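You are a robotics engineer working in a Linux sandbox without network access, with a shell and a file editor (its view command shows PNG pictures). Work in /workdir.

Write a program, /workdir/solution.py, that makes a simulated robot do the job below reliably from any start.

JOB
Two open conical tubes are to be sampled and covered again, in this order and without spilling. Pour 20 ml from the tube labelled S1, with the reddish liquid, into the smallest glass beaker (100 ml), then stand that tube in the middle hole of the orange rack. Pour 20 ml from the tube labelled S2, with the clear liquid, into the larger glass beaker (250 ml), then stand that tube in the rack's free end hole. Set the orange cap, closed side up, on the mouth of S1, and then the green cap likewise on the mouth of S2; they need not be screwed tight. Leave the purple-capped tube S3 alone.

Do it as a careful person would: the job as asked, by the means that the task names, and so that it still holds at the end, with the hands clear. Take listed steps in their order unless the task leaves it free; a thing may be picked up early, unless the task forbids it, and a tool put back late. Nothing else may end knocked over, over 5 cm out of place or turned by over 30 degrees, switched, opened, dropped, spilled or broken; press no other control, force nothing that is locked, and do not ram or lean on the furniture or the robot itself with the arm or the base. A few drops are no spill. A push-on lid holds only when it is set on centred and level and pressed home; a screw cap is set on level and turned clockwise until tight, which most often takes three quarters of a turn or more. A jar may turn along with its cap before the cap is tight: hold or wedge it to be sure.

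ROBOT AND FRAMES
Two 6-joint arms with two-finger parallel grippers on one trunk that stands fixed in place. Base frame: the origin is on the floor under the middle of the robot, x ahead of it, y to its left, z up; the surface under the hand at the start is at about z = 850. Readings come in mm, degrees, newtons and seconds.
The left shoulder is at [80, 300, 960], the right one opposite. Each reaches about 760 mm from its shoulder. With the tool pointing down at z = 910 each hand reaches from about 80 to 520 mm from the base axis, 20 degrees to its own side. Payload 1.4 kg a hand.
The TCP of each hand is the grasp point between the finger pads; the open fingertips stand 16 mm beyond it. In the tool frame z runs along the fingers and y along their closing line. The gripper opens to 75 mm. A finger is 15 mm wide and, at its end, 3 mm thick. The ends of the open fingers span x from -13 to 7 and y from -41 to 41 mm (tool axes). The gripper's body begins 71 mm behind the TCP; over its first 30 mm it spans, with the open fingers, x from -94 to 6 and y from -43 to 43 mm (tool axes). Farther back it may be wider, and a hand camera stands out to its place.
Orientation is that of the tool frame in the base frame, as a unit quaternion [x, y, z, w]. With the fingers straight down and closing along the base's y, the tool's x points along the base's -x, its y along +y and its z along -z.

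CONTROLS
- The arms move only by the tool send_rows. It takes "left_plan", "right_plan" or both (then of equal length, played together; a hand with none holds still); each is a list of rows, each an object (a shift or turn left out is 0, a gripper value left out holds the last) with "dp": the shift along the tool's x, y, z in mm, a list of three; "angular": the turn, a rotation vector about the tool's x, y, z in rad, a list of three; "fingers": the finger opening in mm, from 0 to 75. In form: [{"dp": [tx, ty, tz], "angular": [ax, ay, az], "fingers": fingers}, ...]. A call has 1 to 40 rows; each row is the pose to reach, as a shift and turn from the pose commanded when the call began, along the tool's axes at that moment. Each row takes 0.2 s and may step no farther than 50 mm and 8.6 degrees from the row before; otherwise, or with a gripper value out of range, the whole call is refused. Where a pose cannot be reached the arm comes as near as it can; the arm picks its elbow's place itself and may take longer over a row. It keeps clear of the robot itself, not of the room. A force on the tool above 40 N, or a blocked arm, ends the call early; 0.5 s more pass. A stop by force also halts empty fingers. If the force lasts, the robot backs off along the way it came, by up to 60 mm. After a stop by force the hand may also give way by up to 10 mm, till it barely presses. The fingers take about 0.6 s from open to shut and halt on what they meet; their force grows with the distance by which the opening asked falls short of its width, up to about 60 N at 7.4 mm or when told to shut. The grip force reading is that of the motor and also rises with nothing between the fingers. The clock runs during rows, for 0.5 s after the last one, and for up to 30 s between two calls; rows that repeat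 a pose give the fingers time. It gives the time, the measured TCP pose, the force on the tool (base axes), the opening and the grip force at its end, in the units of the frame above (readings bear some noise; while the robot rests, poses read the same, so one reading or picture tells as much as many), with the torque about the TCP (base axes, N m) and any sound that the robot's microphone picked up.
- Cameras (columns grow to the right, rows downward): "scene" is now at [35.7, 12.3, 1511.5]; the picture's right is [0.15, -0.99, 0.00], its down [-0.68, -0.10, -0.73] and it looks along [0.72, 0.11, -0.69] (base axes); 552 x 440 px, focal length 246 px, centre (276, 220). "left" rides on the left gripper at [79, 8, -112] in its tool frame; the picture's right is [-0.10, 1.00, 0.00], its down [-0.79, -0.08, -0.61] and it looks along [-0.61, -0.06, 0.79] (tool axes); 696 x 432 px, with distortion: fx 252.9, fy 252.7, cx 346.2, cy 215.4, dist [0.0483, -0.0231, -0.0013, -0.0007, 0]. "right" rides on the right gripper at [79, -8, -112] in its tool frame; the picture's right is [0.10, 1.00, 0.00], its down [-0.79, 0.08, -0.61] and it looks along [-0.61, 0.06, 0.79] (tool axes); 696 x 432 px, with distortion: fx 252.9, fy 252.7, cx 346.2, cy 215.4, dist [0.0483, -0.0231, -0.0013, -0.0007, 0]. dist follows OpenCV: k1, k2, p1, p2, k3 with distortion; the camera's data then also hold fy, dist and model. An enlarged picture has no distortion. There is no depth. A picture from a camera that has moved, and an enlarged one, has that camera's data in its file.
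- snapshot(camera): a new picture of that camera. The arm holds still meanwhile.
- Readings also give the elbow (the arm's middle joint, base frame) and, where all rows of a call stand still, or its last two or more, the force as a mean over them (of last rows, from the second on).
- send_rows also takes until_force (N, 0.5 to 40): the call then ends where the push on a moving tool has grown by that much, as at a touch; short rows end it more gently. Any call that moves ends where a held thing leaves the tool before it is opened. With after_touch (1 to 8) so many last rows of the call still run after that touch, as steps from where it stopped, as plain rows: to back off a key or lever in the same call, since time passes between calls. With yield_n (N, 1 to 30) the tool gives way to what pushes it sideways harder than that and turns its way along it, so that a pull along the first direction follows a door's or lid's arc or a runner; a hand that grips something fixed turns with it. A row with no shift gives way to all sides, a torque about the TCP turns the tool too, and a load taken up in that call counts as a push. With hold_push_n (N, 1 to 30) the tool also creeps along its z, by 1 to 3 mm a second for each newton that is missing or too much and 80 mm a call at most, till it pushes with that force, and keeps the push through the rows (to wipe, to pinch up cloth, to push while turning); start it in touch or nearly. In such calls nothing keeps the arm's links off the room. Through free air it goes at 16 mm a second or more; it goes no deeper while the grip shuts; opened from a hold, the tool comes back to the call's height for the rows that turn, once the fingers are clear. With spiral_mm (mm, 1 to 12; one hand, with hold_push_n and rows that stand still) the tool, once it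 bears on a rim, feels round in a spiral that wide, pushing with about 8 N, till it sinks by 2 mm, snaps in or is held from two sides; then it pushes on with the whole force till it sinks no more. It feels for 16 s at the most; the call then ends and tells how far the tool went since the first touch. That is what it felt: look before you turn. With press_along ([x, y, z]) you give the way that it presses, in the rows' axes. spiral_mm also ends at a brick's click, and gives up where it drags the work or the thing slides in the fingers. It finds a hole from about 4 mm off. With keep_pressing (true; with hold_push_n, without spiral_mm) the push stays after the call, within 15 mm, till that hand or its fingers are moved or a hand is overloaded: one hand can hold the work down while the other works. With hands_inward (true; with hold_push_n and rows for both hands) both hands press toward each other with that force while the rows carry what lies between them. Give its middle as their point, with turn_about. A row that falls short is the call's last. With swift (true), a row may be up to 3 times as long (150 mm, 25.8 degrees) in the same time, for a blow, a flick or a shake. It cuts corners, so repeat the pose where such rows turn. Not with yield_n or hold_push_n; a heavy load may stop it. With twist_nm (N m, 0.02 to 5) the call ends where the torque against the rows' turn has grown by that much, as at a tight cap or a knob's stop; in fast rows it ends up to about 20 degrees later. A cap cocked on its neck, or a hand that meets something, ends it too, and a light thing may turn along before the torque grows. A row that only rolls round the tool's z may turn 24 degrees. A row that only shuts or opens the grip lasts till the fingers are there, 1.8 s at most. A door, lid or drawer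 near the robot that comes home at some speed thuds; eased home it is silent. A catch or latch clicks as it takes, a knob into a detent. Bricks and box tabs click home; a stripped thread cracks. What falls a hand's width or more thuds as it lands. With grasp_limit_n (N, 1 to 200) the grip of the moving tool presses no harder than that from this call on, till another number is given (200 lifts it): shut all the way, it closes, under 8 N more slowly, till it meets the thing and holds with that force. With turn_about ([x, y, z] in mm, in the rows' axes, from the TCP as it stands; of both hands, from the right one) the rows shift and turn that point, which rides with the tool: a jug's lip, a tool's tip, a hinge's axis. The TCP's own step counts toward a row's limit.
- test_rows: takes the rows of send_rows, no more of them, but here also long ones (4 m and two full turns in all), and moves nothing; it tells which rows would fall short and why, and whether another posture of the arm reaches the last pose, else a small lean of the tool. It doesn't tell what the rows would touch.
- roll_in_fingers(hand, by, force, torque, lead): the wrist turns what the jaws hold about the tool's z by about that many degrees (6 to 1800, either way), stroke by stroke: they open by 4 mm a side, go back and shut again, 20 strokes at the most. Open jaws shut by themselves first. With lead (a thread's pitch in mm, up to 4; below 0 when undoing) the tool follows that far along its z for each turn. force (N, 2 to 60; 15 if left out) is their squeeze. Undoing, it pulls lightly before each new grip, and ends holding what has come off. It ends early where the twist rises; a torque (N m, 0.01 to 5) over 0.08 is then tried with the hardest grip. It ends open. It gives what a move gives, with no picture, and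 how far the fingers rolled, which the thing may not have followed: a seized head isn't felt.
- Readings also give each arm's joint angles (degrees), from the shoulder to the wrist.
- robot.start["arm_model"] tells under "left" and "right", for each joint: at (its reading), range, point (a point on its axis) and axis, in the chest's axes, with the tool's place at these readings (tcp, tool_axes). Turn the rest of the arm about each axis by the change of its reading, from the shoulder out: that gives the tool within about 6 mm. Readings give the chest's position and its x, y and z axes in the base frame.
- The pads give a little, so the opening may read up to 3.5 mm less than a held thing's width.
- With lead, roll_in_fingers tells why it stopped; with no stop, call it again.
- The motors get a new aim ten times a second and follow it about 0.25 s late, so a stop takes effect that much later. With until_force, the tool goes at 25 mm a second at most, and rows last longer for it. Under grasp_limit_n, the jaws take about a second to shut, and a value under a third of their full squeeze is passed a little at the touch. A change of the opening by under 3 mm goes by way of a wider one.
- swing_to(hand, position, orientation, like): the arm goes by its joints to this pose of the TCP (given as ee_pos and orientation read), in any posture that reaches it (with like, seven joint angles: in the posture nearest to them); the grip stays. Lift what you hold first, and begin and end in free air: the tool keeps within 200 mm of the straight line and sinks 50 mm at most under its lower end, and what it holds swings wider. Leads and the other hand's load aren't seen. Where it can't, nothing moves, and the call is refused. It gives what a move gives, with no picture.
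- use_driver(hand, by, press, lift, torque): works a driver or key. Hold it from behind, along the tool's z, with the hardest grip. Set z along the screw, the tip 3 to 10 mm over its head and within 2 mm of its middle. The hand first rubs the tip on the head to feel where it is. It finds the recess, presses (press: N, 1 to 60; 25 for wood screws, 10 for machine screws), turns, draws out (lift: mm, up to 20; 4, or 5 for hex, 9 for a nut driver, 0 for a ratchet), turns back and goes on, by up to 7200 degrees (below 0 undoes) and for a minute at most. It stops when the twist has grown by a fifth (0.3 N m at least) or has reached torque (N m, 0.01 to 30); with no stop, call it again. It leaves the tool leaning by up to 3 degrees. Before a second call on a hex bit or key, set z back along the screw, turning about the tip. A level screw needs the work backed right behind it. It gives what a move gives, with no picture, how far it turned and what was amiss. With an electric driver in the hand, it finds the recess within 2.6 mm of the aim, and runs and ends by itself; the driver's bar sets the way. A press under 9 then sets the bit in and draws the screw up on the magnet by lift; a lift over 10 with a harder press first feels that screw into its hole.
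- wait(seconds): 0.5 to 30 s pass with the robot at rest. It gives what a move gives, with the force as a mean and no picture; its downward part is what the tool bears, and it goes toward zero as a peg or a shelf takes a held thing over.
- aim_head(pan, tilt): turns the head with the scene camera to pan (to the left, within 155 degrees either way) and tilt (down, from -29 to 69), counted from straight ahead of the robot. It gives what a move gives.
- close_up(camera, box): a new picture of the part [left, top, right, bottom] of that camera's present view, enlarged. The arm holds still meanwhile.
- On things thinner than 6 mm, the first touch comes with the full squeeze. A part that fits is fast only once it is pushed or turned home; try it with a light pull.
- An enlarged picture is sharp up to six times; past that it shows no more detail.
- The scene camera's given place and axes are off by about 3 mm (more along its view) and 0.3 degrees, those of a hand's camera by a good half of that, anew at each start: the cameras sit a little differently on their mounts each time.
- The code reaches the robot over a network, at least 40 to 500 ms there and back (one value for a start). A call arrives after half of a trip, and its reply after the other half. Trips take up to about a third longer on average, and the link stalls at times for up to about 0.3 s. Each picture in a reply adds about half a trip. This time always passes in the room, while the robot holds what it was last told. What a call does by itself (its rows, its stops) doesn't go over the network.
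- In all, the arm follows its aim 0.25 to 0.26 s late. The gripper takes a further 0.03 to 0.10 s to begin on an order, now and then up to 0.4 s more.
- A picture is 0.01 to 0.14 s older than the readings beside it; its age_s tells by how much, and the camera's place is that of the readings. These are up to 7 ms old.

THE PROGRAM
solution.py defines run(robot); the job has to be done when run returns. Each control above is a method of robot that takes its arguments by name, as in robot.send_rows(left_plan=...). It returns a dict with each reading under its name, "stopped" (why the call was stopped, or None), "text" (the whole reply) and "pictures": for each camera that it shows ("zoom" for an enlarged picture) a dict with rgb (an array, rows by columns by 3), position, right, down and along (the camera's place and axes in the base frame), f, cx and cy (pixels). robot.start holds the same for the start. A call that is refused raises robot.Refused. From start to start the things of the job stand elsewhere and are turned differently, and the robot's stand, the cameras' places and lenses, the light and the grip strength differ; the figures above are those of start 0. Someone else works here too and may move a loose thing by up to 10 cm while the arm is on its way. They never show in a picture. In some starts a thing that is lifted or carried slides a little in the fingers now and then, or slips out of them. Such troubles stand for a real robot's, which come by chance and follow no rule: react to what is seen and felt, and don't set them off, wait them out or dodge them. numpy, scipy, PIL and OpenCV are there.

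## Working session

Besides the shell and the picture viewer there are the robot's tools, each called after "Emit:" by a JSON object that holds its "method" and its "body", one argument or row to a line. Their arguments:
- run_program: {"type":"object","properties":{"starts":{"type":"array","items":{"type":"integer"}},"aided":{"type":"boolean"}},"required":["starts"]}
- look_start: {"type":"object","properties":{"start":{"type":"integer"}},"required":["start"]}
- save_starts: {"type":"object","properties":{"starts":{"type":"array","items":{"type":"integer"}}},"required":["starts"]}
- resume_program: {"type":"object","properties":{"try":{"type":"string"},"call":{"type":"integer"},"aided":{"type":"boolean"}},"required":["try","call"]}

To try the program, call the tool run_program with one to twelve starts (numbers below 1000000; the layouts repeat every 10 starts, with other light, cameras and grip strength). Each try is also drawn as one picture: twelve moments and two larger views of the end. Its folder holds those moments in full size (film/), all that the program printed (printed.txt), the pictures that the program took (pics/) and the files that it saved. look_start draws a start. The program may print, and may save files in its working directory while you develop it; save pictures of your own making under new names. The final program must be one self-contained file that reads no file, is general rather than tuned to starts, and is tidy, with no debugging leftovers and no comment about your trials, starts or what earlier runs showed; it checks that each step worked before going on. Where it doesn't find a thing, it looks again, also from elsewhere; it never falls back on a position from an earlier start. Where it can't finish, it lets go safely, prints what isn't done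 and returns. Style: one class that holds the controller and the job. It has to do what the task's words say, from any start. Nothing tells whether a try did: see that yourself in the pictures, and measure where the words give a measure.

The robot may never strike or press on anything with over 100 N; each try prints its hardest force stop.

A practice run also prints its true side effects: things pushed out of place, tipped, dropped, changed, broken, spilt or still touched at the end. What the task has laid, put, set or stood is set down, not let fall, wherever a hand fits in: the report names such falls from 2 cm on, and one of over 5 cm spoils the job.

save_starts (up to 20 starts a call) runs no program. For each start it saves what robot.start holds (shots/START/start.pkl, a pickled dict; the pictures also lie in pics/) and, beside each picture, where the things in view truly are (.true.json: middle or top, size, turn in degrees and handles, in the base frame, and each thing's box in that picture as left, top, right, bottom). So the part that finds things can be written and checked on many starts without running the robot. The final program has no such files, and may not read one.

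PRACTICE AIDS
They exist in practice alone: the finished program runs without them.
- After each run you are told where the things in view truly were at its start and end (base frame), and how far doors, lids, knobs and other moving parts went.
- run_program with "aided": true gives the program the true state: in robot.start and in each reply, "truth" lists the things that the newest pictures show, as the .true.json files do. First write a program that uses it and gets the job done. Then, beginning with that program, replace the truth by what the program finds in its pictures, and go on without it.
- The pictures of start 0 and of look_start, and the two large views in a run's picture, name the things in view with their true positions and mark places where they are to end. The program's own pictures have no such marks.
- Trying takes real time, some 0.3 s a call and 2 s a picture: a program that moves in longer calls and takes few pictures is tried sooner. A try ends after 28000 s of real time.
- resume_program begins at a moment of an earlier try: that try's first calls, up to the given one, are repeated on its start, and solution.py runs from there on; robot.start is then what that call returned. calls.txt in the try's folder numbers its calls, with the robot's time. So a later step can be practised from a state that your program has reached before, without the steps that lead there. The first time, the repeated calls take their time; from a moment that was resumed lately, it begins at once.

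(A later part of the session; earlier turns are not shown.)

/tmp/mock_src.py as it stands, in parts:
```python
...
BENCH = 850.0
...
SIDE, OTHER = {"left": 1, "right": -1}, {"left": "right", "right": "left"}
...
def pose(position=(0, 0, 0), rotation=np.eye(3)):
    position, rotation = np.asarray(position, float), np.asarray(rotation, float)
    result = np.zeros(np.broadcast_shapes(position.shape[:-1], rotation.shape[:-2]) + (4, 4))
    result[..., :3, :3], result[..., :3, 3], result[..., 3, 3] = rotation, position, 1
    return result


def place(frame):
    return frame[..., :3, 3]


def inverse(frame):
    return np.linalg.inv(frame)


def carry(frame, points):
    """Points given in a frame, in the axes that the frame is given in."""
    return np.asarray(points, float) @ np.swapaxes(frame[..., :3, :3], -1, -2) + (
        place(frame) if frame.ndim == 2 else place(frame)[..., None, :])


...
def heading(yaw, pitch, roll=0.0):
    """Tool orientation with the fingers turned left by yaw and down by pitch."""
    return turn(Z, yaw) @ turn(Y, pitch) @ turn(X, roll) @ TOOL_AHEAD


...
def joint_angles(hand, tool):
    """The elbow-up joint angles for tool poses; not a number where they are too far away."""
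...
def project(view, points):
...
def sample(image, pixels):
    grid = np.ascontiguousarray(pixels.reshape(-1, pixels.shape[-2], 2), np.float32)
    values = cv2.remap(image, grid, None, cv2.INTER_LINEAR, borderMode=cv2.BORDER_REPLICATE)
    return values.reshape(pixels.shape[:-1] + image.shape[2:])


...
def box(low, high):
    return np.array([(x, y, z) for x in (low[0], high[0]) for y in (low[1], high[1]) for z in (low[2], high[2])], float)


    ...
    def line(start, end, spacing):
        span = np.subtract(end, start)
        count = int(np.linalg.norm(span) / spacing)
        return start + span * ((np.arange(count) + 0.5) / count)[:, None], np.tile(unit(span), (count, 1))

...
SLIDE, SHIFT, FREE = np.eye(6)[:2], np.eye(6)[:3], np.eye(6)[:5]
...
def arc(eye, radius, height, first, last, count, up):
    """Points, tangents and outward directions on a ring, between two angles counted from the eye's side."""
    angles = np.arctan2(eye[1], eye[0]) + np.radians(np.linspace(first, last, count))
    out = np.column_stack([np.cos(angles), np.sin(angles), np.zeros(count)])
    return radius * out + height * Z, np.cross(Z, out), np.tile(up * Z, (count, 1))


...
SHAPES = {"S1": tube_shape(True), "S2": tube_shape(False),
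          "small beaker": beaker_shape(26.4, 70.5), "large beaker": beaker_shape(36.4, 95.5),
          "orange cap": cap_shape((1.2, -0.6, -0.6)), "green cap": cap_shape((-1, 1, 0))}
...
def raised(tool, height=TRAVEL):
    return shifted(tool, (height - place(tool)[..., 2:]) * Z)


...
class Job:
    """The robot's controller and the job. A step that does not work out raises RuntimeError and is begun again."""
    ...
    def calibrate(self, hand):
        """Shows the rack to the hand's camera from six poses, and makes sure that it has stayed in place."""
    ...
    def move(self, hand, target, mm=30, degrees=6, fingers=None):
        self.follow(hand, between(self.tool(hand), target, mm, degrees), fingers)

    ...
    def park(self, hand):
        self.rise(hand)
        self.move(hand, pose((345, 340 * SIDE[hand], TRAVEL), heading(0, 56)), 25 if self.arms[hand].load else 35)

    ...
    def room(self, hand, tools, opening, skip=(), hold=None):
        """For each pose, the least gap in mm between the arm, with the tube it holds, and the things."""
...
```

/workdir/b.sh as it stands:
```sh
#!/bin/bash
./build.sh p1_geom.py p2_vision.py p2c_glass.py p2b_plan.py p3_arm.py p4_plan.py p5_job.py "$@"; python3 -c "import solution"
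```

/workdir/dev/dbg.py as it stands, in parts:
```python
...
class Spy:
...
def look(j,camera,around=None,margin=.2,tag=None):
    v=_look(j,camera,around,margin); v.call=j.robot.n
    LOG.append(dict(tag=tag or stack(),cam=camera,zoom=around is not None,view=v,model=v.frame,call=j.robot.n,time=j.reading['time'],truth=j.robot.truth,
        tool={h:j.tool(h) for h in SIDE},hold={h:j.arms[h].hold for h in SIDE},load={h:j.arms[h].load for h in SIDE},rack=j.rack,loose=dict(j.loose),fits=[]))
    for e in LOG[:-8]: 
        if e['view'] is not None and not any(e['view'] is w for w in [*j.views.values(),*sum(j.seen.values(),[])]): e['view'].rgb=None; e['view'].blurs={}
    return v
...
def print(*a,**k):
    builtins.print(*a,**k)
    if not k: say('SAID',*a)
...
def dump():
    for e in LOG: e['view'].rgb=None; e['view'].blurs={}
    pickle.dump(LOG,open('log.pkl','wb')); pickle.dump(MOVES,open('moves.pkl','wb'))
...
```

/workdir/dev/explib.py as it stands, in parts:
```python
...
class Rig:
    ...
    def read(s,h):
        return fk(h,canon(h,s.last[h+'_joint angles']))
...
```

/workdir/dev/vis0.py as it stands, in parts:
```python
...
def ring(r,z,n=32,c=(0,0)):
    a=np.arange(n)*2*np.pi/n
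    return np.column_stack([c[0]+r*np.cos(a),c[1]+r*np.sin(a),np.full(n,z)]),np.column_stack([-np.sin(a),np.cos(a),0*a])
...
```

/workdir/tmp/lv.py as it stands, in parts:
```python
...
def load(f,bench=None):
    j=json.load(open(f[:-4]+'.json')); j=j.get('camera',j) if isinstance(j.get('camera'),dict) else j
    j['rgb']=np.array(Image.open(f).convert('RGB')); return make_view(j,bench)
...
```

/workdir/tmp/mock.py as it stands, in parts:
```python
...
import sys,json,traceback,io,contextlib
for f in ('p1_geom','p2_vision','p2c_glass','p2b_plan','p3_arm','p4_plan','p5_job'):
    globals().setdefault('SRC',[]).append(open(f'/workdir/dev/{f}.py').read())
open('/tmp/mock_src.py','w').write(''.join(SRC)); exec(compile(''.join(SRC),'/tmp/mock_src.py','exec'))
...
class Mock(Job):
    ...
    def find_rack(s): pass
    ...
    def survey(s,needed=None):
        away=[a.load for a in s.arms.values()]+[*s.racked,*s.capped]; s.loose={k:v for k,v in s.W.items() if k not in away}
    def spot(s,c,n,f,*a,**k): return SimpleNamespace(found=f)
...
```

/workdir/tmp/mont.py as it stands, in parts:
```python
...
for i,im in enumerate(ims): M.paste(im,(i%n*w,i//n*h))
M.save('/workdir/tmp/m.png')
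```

```bash
cd /workdir; for s in 126 127; do echo == $s; cut -c1-130 runs/045_start$s/log.txt | grep -v "spot\|pick plan\|pour plan\|calib\|RACKED\|cover\|orange\|green" ; done; grep -h "SLID 10.5" -B3 -A6 runs/045_start12*/log.txt | cut -c1-120
```

```text
== 126
110 58 take right S1 True 27.3 55.9
120 60 HOLD 0.86 [ 2.3  0.3 -0.5 -1.2] swing 0.78
120 LEVEL [40, 48] 66.4 0.49 66.1 66.4
140 75 SLID 0.0 0.67 0.67
153 POUR 81.5 portion 14.0 reached 81.3
167 81 HOLD 0.86 [ 2.   0.4 -0.4 -1.1] swing 0.82
167 LEVEL [81, 83] 36.0 0.60 35.9 36.1
180 90 SLID 9.75 0.26 0.26
195 93 HOLD 0.87 [ 4.2  0.7 -0.4 -1.3] swing 0.82
208 102 SLID 0.0 0.52 0.52
215 POUR 82.3 portion 2.3 reached 82.3
229 106 HOLD 0.87 [ 5.4  0.7  6.8 -1.6] swing 0.82
229 LEVEL [106, 108] 31.1 0.52 31.0 31.1
229 SAID 19.4 ml of S1 are in the small beaker.
244   119 S1 0.64 d [-1.4  0.   0.1  0.4  0.9] lean 9.1 miss [-1.4  0.3 27.5]
252   126 S1 0.65 d [-0.1  0.   1.   0.3 -0.3] lean 8.1 miss [-2.3 -0.4  7.1]
267 LOWER True 3.3 [1.2, -1.0, 1.4]
288 141 find_rack (171, 0.8) [-1.6  8.9 -0.  -0.   0.  -0.1]
337 166 take left S2 True 26.5 55.9
348 168 HOLD 0.79 [-3.6 -0.3  1.4  0.3] swing 0.83
348 LEVEL [154, 157] 74.9 0.63 74.9 74.9
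367 183 SLID 3.25 0.83 -0.07
383 186 HOLD 0.79 [-3.4 -0.3  3.9  0.4] swing 0.82
394 195 SLID 0.0 0.85 0.85
407 POUR 79.5 portion 14.0 reached 79.3
421 201 HOLD 0.77 [-4.4 -0.3  8.3  0.9] swing 0.84
421 LEVEL [201, 203] 50.0 0.51 50.3 49.9
441 216 SLID 0.0 0.79 0.79
450 POUR 81.2 portion 4.4 reached 81.2
464 220 HOLD 0.78 [-5.1 -0.3  8.7  0.8] swing 0.83
464 LEVEL [220, 222] 44.0 0.60 44.0 44.0
476 229 SLID 2.75 0.77 0.01
492 232 HOLD 0.78 [-5.3 -0.2 12.6  0.9] swing 0.82
505 241 SLID 2.5 0.76 0.05
521 244 HOLD 0.77 [-5.  -0.3 14.8  1.2] swing 0.83
541 259 SLID 3.0 0.76 -0.00
557 262 HOLD 0.74 [-3.  -0.5 16.7  1.3] swing 0.79
569 271 SLID 7.75 0.73 0.06
587 275 HOLD 0.65 [-4.1 -0.5 24.1  2.4] swing 0.74
625 SAID Once more, since the tube slides in the fingers.
663 319 take left S2 True 26.4 56.0
674 321 HOLD 0.80 [-3.3 -0.9 -1.3  0.3] swing 0.83
674 LEVEL [321, 323] 44.5 0.54 44.3 44.7
694 336 SLID 3.25 0.71 -0.08
710 339 HOLD 0.81 [-1.3 -0.3  1.8 -2. ] swing 0.82
722 348 SLID 1.0 0.73 0.49
738 351 HOLD 0.80 [ 2.7 -0.4  3.2 -4.8] swing 0.84
758 366 SLID 0.0 0.71 0.71
766 POUR 80.3 portion 2.3 reached 80.3
780 370 HOLD 0.81 [ 2.6 -0.3  3.2 -4.8] swing 0.83
780 LEVEL [370, 372] 43.8 0.62 43.9 43.8
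793 379 SLID 2.5 0.65 0.03
809 382 HOLD 0.80 [ 6.5 -0.4  7.8 -8.1] swing 0.80
829 397 SLID 2.0 0.75 0.10
845 400 HOLD 0.82 [ 7.2 -0.3 10.7 -9.6] swing 0.82
858 409 SLID 1.5 0.78 0.23
874 412 HOLD 0.81 [  9.   -0.4  14.5 -11. ] swing 0.79
910 SAID Once more, since the tube slides in the fingers.
946 455 take left S2 True 26.6 56.1
956 457 HOLD 0.79 [-3.7 -0.3  4.6  0.4] swing 0.86
956 LEVEL [457, 459] 43.9 0.62 44.0 43.8
976 472 SLID 0.0 0.76 0.76
984 POUR 82.1 portion 2.1 reached 82.1
999 476 HOLD 0.75 [-5.5 -0.2 11.6  1.1] swing 0.83
999 LEVEL [476, 478] 37.6 0.36 37.5 41.5
999 SAID 20.4 ml of S2 are in the large beaker.
1013   489 S2 0.63 d [-0.7  0.1  0.4  0.3  0.7] lean 8.9 miss [ 0.2  1.4 27.5]
1020   495 S2 0.68 d [ 0.4 -0.6 -0.  -0.8  0.3] lean 8.7 miss [-2.6 -0.1  5.1]
1024   500 S2 0.67 d [ 0.1  0.2  0.   0.1 -0. ] lean 8.5 miss [-1.3  1.5  5.7]
1033   508 S2 0.68 d [ 0.1  0.3  0.   0.4 -0.1] lean 8.3 miss [-1.2  0.6  6. ]
1047 LOWER True 8.3 [-0.4, -0.1, 2.0]
1115 SAID Once more, since S2 has leaned in its hole.
1196 CAP True
1217 602 find_rack (154, 0.72) [ 3.2 -1.7 -0.  -0.  -0.   0.1]
1298 CAP True
1320 662 find_rack (152, 0.72) [ 3.1 -0.8 -0.  -0.   0.  -1.5]
1357 calls 679 peak MB 290
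== 127
100 56 take right S1 True 27.6 56.0
108 58 HOLD 0.82 [-0.1  0.3 -0.5  0.1] swing 0.80
108 LEVEL [40, 48] 66.5 0.38 67.1 65.9
127 73 SLID 0.25 0.70 0.69
140 POUR 81.5 portion 14.0 reached 81.1
153 79 HOLD 0.81 [-5.5 -0.3 -0.9 -0.1] swing 0.75
153 LEVEL [79, 81] 42.1 0.37 42.0 42.6
173 94 SLID 0.0 0.70 0.70
180 POUR 82.3 portion 4.7 reached 82.3
194 98 HOLD 0.83 [-5.1  0.  -0.9 -0.6] swing 0.77
194 LEVEL [98, 100] 39.6 0.39 39.6 39.9
206 107 SLID 0.0 0.66 0.66
214 POUR 83.6 portion 3.7 reached 83.6
228 111 HOLD 0.83 [-5.1  0.2 -0.9 -0.8] swing 0.73
228 LEVEL [111, 113] 35.1 0.54 35.1 35.1
240 120 SLID 0.0 0.69 0.69
248 POUR 84.3 portion 2.0 reached 84.3
261 124 HOLD 0.84 [-2.6  0.6 -0.7 -4.5] swing 0.77
261 LEVEL [124, 126] 32.1 0.53 32.2 32.0
261 SAID 18.8 ml of S1 are in the small beaker.
275   137 S1 0.60 d [ 1.5 -0.4 -0.2 -0.6  0.7] lean 8.4 miss [-0.7  1.  28.6]
286   147 S1 0.60 d [-2.   0.   0.7  0.1 -0.9] lean 6.9 miss [-2.  -0.5  5.5]
300 LOWER True 1.6 [0.5, -1.0, 2.9]
368 188 take left S2 True 27.0 55.8
377 190 HOLD 0.75 [ 0.5 -1.  -5.3 -3. ] swing 0.80
377 LEVEL [175, 178] 75.3 0.73 75.4 75.2
395 205 SLID 9.0 0.14 0.09
410 208 HOLD 0.76 [ 2.8 -0.8 -5.7 -6. ] swing 0.81
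421 217 SLID 0.0 0.20 0.20
433 POUR 79.4 portion 14.0 reached 79.1
447 223 HOLD 0.77 [ 7.4 -0.7 -4.7 -9.8] swing 0.81
447 LEVEL [223, 225] 49.2 0.67 49.4 49.0
480 SAID Once more, since the tube slides in the fingers.
512 266 take left S2 True 26.2 55.7
521 268 HOLD 0.76 [ 2.2 -0.8 -1.  -2.5] swing 0.81
521 LEVEL [268, 270] 49.1 0.61 49.1 49.1
540 283 SLID 3.5 0.24 0.03
554 286 HOLD 0.77 [ 4.1 -0.7  2.3 -5. ] swing 0.81
566 295 SLID 2.75 0.27 -0.02
581 298 HOLD 0.76 [ 3.4 -0.6  5.2 -4.7] swing 0.82
600 313 SLID 3.0 0.25 -0.09
615 316 HOLD 0.76 [-1.7 -0.6 12.2 -2.1] swing 0.80
634 331 SLID 0.0 0.25 0.25
641 POUR 80.2 portion 4.0 reached 80.2
655 335 HOLD 0.76 [-1.7 -0.5 12.1 -2.1] swing 0.80
655 LEVEL [335, 337] 48.0 0.51 48.0 47.8
666 344 SLID 0.0 0.27 0.27
674 POUR 81.8 portion 3.5 reached 81.8
688 348 HOLD 0.76 [-1.5 -0.6 12.1 -1.9] swing 0.81
688 LEVEL [348, 350] 42.5 0.57 42.6 42.5
700 357 SLID 0.0 0.38 0.38
707 POUR 82.4 portion 1.4 reached 82.4
721 361 HOLD 0.76 [ 0.7 -0.7 11.1 -2.1] swing 0.82
721 LEVEL [361, 363] 42.0 0.58 42.1 41.9
733 370 SLID 2.25 0.32 0.03
748 373 HOLD 0.76 [ 0.8 -0.7 13.5 -2.3] swing 0.82
760 382 SLID 2.25 0.31 0.02
775 385 HOLD 0.73 [ 2.4 -0.8 15.6 -2.9] swing 0.75
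794 400 SLID 1.75 0.32 -0.00
810 404 HOLD 0.70 [ 2.8 -0.8 17.1 -2.8] swing 0.78
858 SAID Once more, since the tube slides in the fingers.
893 454 take left S2 True 26.6 55.7
902 456 HOLD 0.76 [ 7.4 -0.1 -4.9 -6.2] swing 0.83
902 LEVEL [456, 458] 42.1 0.61 42.3 41.9
921 471 SLID 1.0 0.18 0.06
936 474 HOLD 0.78 [ 8.2 -0.5 -3.7 -6.2] swing 0.79
948 483 SLID 0.0 0.30 0.30
956 POUR 81.4 portion 1.3 reached 81.4
969 487 HOLD 0.78 [11.8 -0.7 -1.5 -9.7] swing 0.82
969 LEVEL [487, 489] 41.7 0.74 41.7 41.6
988 502 SLID 0.0 0.29 0.29
995 POUR 81.4 portion 1.1 reached 81.4
1009 506 HOLD 0.78 [12.1 -0.6 -1.5 -9.9] swing 0.83
1009 LEVEL [506, 508] 38.6 0.75 38.7 38.5
1009 SAID 20.1 ml of S2 are in the large beaker.
1021   519 S2 0.63 d [-2.1 -0.4  3.5 -0.3  2.6] lean 10.5 miss [-3.4  0.6 34.9]
1035   531 S2 0.70 d [-5.  -0.   4.  -0.1  2.5] lean 11.2 miss [-4.7  3.5 10.9]
1042   539 S2 0.69 d [ 0.3  0.2 -0.1  0.2 -0.2] lean 11.4 miss [-2.   1.6  5.2]
1056 LOWER True 2.1 [0.2, 0.8, 2.6]
1076 554 find_rack (123, 0.59) [ 1.6  0.4  0.   0.   0.  -0.7]
1150 CAP True
1171 612 find_rack (120, 0.57) [2.4 0.  0.  0.  0.  0.4]
1241 CAP True
1261 668 find_rack (116, 0.56) [ 0.9 -2.1  0.  -0.   0.  -0.4]
1263 671 find_rack (118, 0.56) [ 7.4 -1.3  0.  -0.   0.  -1.2]
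1298 calls 688 peak MB 292
97 59 HOLD 0.84 [ 0.1  1.  -2.7 -0.3] swing 0.79
97 LEVEL [40, 48] 65.9 0.42 65.5 66.1
100 pour plan 15 [650.7 -93.7 958.5] 19 -56
114 74 SLID 10.5 0.09 0.08
126 77 HOLD 0.84 [ 0.   1.1 -2.7 -0.3] swing 0.78
148 POUR 81.6 portion 14.0 reached 81.3
160 91 HOLD 0.85 [ 0.2  1.2 -2.8 -0.5] swing 0.79
160 LEVEL [91, 93] 35.3 0.65 35.3 35.4
171 100 SLID 0.0 0.21 0.21
178 POUR 82.3 portion 2.3 reached 82.3
```

```bash
cd /workdir; grep -l "slips" runs/*/printed.txt; tail -2 runs/045_start124/calls.txt; cat > dev/e19.py <<'E'


def revive(robot):
    spy=Spy(robot); spy.start=dict(robot.start); spy.start['pictures']={c:robot.snapshot(camera=c)['pictures'][c] for c in('scene','left','right')}
    j=J[0]=Job(spy)
    for h in SIDE: j.arms[h].start=joint_angles(h,pose((398,301*SIDE[h],885),heading(0,89.5)))
    j.find_rack()
    for h in SIDE: j.calibrate(h)
    return j
def run(robot):
    j=revive(robot); j.racked={'S3','S1','S2'}; j.capped={'orange cap':'left','green cap':'left'}; j.survey(); out=[]
    for name,h,p,yaw in (('small beaker','right',(390,-330,BENCH+95),30),('large beaker','left',(500,140,BENCH+85),-62)):
        F=j.loose[name]; T=pose(p,heading(yaw,42)); print(name,place(F),j.room(h,T[None],75))
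        j.move(h,raised(T)); j.move(h,T,10)
        v=j.spot(h,name,F,SHIFT,6,.1); w=j.look(h,carry(v.found,box((-38,-38,0),(38,38,30))),0)
        out.append((name,v.found,v.frame,v.focal,v.centre,v.rgb.astype('uint8'),w.focal,w.centre,w.rgb.astype('uint8'))); j.park(h)
    pickle.dump(out,open('beak.pkl','wb'))
E
./b.sh dbg.py e19.py; rm -f log.txt; grep send_rows runs/045_start124/calls.txt | tail -1
```

```text
runs/038_start82/printed.txt
379 581.8 s send_rows
380 584.6 s send_rows
380 584.6 s send_rows
```

Emit:
{"method": "resume_program", "body": {
  "try": "045_start124",
  "call": 380
}}

```text
start 124: the program ran to its end; ended at 661 s after 51 calls; force stops 0; side effects: none; picture: runs/046_start124/film.png
truly, at the start (base frame, mm): sample tube middle [563.0, -251.0, 906.0], turned -30.0 degrees; beaker middle [461.0, -235.0, 886.0], turned 64.0 degrees; tube rack hole 3 top [380.0, -50.0, 854.0], turned -90.0 degrees; sample tube middle [496.0, 83.0, 906.0], turned -119.0 degrees; beaker middle [542.0, -28.0, 898.0], turned -7.0 degrees; tube rack hole 1 top [380.0, 34.0, 854.0], turned -90.0 degrees; tube cap middle [410.0, 130.0, 856.0], turned -90.0 degrees; tube cap middle [430.0, 200.0, 856.0], turned -90.0 degrees; sample tube middle [380.0, -134.0, 910.0], turned -90.0 degrees; tube cap middle [380.0, -134.0, 964.0], turned -90.0 degrees; tube rack middle [380.0, -50.0, 877.0], turned -90.0 degrees; tip drawer middle [525.0, 450.0, 716.0], slid to 0.0 (shut 0.0, open 380.0); pipette stand middle [690.0, 450.0, 959.0], turned -90.0 degrees; hand pipette middle [690.0, 450.0, 985.0], turned -90.0 degrees; sponge middle [700.0, -290.0, 866.0]; tube drawer middle [521.0, 450.0, 539.0], slid to 0.0 (shut 0.0, open 380.0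)
truly, at the end (base frame, mm): sample tube middle [385.0, -52.0, 910.0], turned -24.0 degrees; beaker middle [461.0, -235.0, 886.0], turned 64.0 degrees; tube rack hole 3 top [386.0, -54.0, 854.0], turned -91.0 degrees; sample tube middle [386.0, 30.0, 910.0], turned -132.0 degrees; beaker middle [542.0, -28.0, 898.0], turned -7.0 degrees; tube rack hole 1 top [387.0, 30.0, 854.0], turned -91.0 degrees; tube cap middle [385.0, -52.0, 968.0], turned -70.0 degrees; tube cap middle [386.0, 30.0, 968.0], turned -114.0 degrees; tube cap middle [384.0, -138.0, 964.0], turned -91.0 degrees; sample tube middle [384.0, -138.0, 910.0], turned -91.0 degrees; tube rack middle [386.0, -54.0, 877.0], turned -91.0 degrees; lab cleaner bottle trigger middle [693.0, -395.0, 1030.0], turned to -0.0 degrees (shut 0.0, open 20.0); pipette plunger middle [690.0, 450.0, 1096.0], slid to -0.0 (shut 0.0, open 14.0); hand pipette middle [690.0, 450.0, 985.0], turned -90.0 degrees; pipette stand middle [690.0, 450.0, 959.0], turned -90.0 degrees; tip drawer middle [525.0, 450.0, 716.0], slid to 0.0 (shut 0.0, open 380.0)
truly, parts that move: tip drawer slides from 0 (shut) to 380 (open) mm: 0 at the start, 0 to 0 on the way, 0 at the end; tube drawer slides from 0 (shut) to 380 (open) mm: 0 at the start, 0 to 0 on the way, 0 at the end; lab cleaner bottle trigger turns from 0 (shut) to 20 (open) degrees: -0 at the start, -0 to -0 on the way, -0 at the end; dial turns from 0 (shut) to 355 (open) degrees: 0 at the start, 0 to 0 on the way, 0 at the end; heater switch turns from 0 (shut) to 24 (open) degrees: -0 at the start, -0 to -0 on the way, -0 at the end; pipette plunger slides from 0 (shut) to 14 (open) mm: -0 at the start, -0 to -0 on the way, -0 at the end
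small beaker [ 466.6 -234.9  850. ] [70.9]
large beaker [546.5 -28.  850. ] [69.7]
```

```bash
cd /workdir; cat > tmp/beak.py <<'E'
import sys,pickle; sys.path.insert(0,'.')
exec(''.join(open(f'dev/{f}.py').read() for f in('p1_geom','p2_vision','p2c_glass')))
rows=[]
for name,F,cam,f,c,rgb,f2,c2,rgb2 in pickle.load(open(sys.argv[1],'rb')):
    v=SimpleNamespace(frame=cam,focal=f2,centre=c2,distortion=np.zeros(5)); r=SHAPES[name].radius-2.2
    eye=carry(inverse(F),place(cam)); im=rgb2.copy(); print(name,place(F),eye)
    for z in range(0,21,2):
        p=project(v,carry(F,arc(eye,r,z,-25,-20,2,1)[0])).round().astype(int); cv2.line(im,tuple(map(int,p[0])),tuple(map(int,p[1])),(0,0,255),1)
    im=np.ascontiguousarray(im[::-1,::-1]); 
    for z in range(0,21,4):
        p=project(v,carry(F,arc(eye,r,z,-25,-25,1,1)[0])).round().astype(int)[0]; cv2.putText(im,str(z),(int(im.shape[1]-p[0]-25),int(im.shape[0]-p[1]+4)),0,.4,(0,0,255))
    rows.append(np.hstack([rgb[::-1,::-1],im]))
    pts=carry(F,np.array([arc(eye,r,z,-12,12,25,1)[0] for z in np.arange(-2,20,.5)]).reshape(-1,3)).reshape(-1,25,3)
    prof=np.median(sample(rgb2.astype(np.float32),project(v,pts)),1)
    print(' '.join(f'{z:.1f}:{a[0]:.0f}/{a[1]:.0f}/{a[2]:.0f}' for z,a in zip(np.arange(-2,20,.5),prof)))
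cv2.imwrite('tmp/m.png',np.vstack(rows)[...,::-1])
E
python3 tmp/beak.py runs/046_start124/beak.pkl
```

```text
small beaker [ 462.725 -233.25   849.5  ] [-188.78011465 -171.60268131  114.19739831]
-2.0:152/142/122 -1.5:150/141/120 -1.0:147/138/117 -0.5:141/131/112 0.0:105/97/82 0.5:112/103/86 1.0:96/85/69 1.5:65/59/46 2.0:61/56/44 2.5:81/58/42 3.0:118/65/44 3.5:122/65/43 4.0:122/65/44 4.5:122/65/44 5.0:123/66/45 5.5:122/66/44 6.0:124/66/45 6.5:123/66/44 7.0:123/66/45 7.5:123/66/45 8.0:124/66/45 8.5:123/67/45 9.0:123/66/45 9.5:123/66/45 10.0:123/67/45 10.5:124/67/45 11.0:124/67/45 11.5:123/67/45 12.0:124/66/45 12.5:124/67/44 13.0:124/66/45 13.5:124/67/45 14.0:123/67/44 14.5:123/66/44 15.0:125/69/49 15.5:132/78/65 16.0:134/77/63 16.5:136/78/63 17.0:138/79/63 17.5:141/80/64 18.0:146/82/65 18.5:150/84/66 19.0:152/85/66 19.5:154/86/67
large beaker [550.4125 -23.0875 848.    ] [-107.17659572  286.35916325  106.19100742]
-2.0:180/178/159 -1.5:180/178/159 -1.0:180/178/159 -0.5:180/178/159 0.0:180/178/158 0.5:180/178/158 1.0:180/178/157 1.5:175/172/153 2.0:161/159/143 2.5:160/158/140 3.0:160/158/140 3.5:161/159/142 4.0:164/165/151 4.5:165/166/154 5.0:165/165/154 5.5:164/165/154 6.0:164/165/154 6.5:164/165/154 7.0:164/165/154 7.5:164/165/154 8.0:164/165/154 8.5:164/166/155 9.0:164/166/155 9.5:165/166/155 10.0:164/166/155 10.5:149/153/144 11.0:144/149/140 11.5:145/149/141 12.0:147/151/142 12.5:148/151/143 13.0:148/151/143 13.5:148/152/143 14.0:149/152/143 14.5:149/153/144 15.0:149/153/144 15.5:149/153/144 16.0:149/153/145 16.5:149/153/145 17.0:150/153/145 17.5:150/153/145 18.0:149/153/145 18.5:150/154/145 19.0:151/154/146 19.5:151/154/146
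```

View /workdir/tmp/m.png

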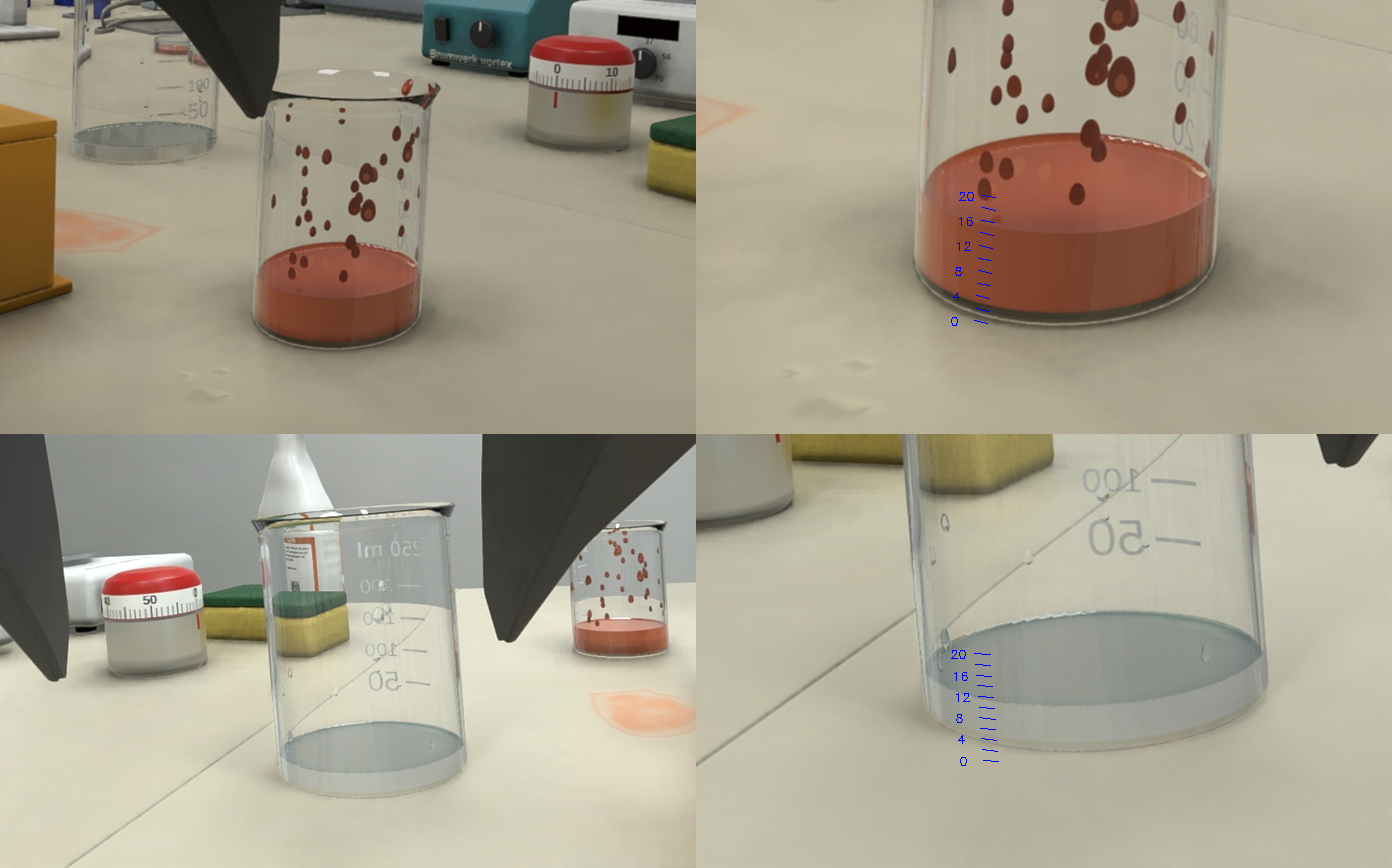

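```bash
cd /workdir; cat > tmp/beak2.py <<'E'
import sys,pickle; sys.path.insert(0,'.')
exec(''.join(open(f'dev/{f}.py').read() for f in('p1_geom','p2_vision','p2c_glass')))
from scipy.optimize import least_squares
# hand-read points of the zooms (as shown, 180 deg turned): surface left,right,near,far ; bottom near ; outer foot near
P={'small beaker':dict(l=(924,193),r=(1213,178),near=(1070,233),far=(1070,135),bot=(1070,311),foot=(1070,324)),
   'large beaker':dict(l=(927,672-434),r=(1261,652-434),near=(1100,704-434),far=(1095,612-434),bot=(1100,741-434),foot=(1100,751-434))}
for name,F,cam,f,c,rgb,f2,c2,rgb2 in pickle.load(open(sys.argv[1],'rb')):
    v=SimpleNamespace(frame=cam,focal=f2,centre=c2,distortion=np.zeros(5)); H,W=rgb2.shape[:2]
    px={k:np.array([W-1-(x-696),H-1-y],float) for k,(x,y) in P[name].items()}
    def res(p):
        x,y,r,top,bot=p; a=np.radians(np.arange(0,360,.2)); ring=lambda r,z:project(v,np.c_[x+r*np.cos(a),y+r*np.sin(a),BENCH+z+0*a])
        d=lambda k,R:np.linalg.norm(R-px[k],axis=1).min()
        return [d(k,ring(r,top)) for k in('l','r','near','far')]+[d('bot',ring(r,bot)),d('foot',ring(r+.5,0))]
    s=least_squares(res,[*place(F)[:2],SHAPES[name].radius-4,14 if 'sm' in name else 8,2],diff_step=1e-4); x,y,r,top,bot=s.x
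    print(name,s.x.round(1),np.round(s.fun,1),'ml',round(np.pi*r*r*(top-bot)/1000,1))
E
python3 tmp/beak2.py runs/046_start124/beak.pkl
```

```text
small beaker [ 464.3 -235.5   24.1   13.4    1.9] [2.2 2.5 5.4 6.2 0.1 0. ] ml 21.1
large beaker [542.8 -23.2  33.2   7.5   1.7] [1.9 2.  5.7 6.1 0.  0.3] ml 19.9
```

```bash
cd /workdir; ./b.sh; rm -f log.txt; cmp solution.py old/solution_045.py; wc -l solution.py; awk 'length>120' solution.py; python3 -m pyflakes solution.py 2>&1 | head; python3 - <<'E'
import ast,re,collections
src=open('solution.py').read(); t=ast.parse(src)
names=collections.Counter(re.findall(r'[A-Za-z_][A-Za-z_0-9]*',src))
for n in ast.walk(t):
    if isinstance(n,(ast.FunctionDef,ast.ClassDef)) and names[n.name]<2: print('unused',n.name)
for n in t.body:
    if isinstance(n,ast.Assign):
        for x in ast.walk(n.targets[0]):
            if isinstance(x,ast.Name) and names[x.id]<2: print('unused',x.id)
print([n.name for n in t.body if isinstance(n,ast.ClassDef)], re.findall(r'open\(|pickle|truth|debug|TODO',src))
E
sed -n '/def follow/,/def settle/p' solution.py
```

```text
1526 solution.py
python3.13: No module named pyflakes
unused __init__
['Job'] []
    def follow(self, hand, tools, fingers=None):
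        """Moves the tool through true poses, with each joint's aim ahead by what its friction takes."""
        if not self.reaches(hand, tools):
            raise RuntimeError(f"a pose is out of the {hand} arm's reach")
        arm, now = self.arms[hand], self.joints(hand)
        aims, mark, way = [], self.joints_for(hand, self.tool(hand)), np.zeros(6)
        for q in self.joints_for(hand, tools):
            moving = np.abs(q - mark) > 0.07
            way, mark = np.where(moving, np.sign(q - mark), way), np.where(moving, q, mark)
            aims.append(np.where(way == 0, arm.aim, q + np.where(way > 0, arm.lead[1], arm.lead[0]) + way * BACKLASH))
        self.play(hand, aims + aims[-1:], fingers)
        lead, moved = arm.aim - self.joints(hand), (self.joints(hand) - now) * way > 0.25
        for joint in np.flatnonzero(moved):
            known = arm.lead[int(way[joint] > 0)]
            known[joint] += 0.5 * np.clip(lead[joint] - known[joint], -0.3, 0.3)

    def move(self, hand, target, mm=30, degrees=6, fingers=None):
        self.follow(hand, between(self.tool(hand), target, mm, degrees), fingers)

    def slopes(self, hand, point):
        """How a point that rides with the tool moves for one degree of each joint."""
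        places = carry(tool_pose(hand, self.joints(hand) + 0.01 * np.eye(7, 6, -1)), [point])[:, 0]
        return (places[1:] - places[0]) / 0.01

    def nudge(self, hand, turns, rows=2):
        """Turns some joints a little; the others get aims at which their friction holds them still."""
        arm, q = self.arms[hand], self.joints(hand)
        (back, forth), lead = arm.lead, arm.aim - q
        lead = np.select([turns > 0, turns < 0], [np.maximum(lead, forth) + arm.slack + BACKLASH,
                                                  np.minimum(lead, back) + arm.slack - BACKLASH], (back + forth) / 2)
        self.play(hand, np.linspace(arm.aim, q + turns + lead, rows)[1:].tolist() + [q + turns + lead])

    def settle(self, hand, target, point=(0, 0, 0), mm=1.0):
```

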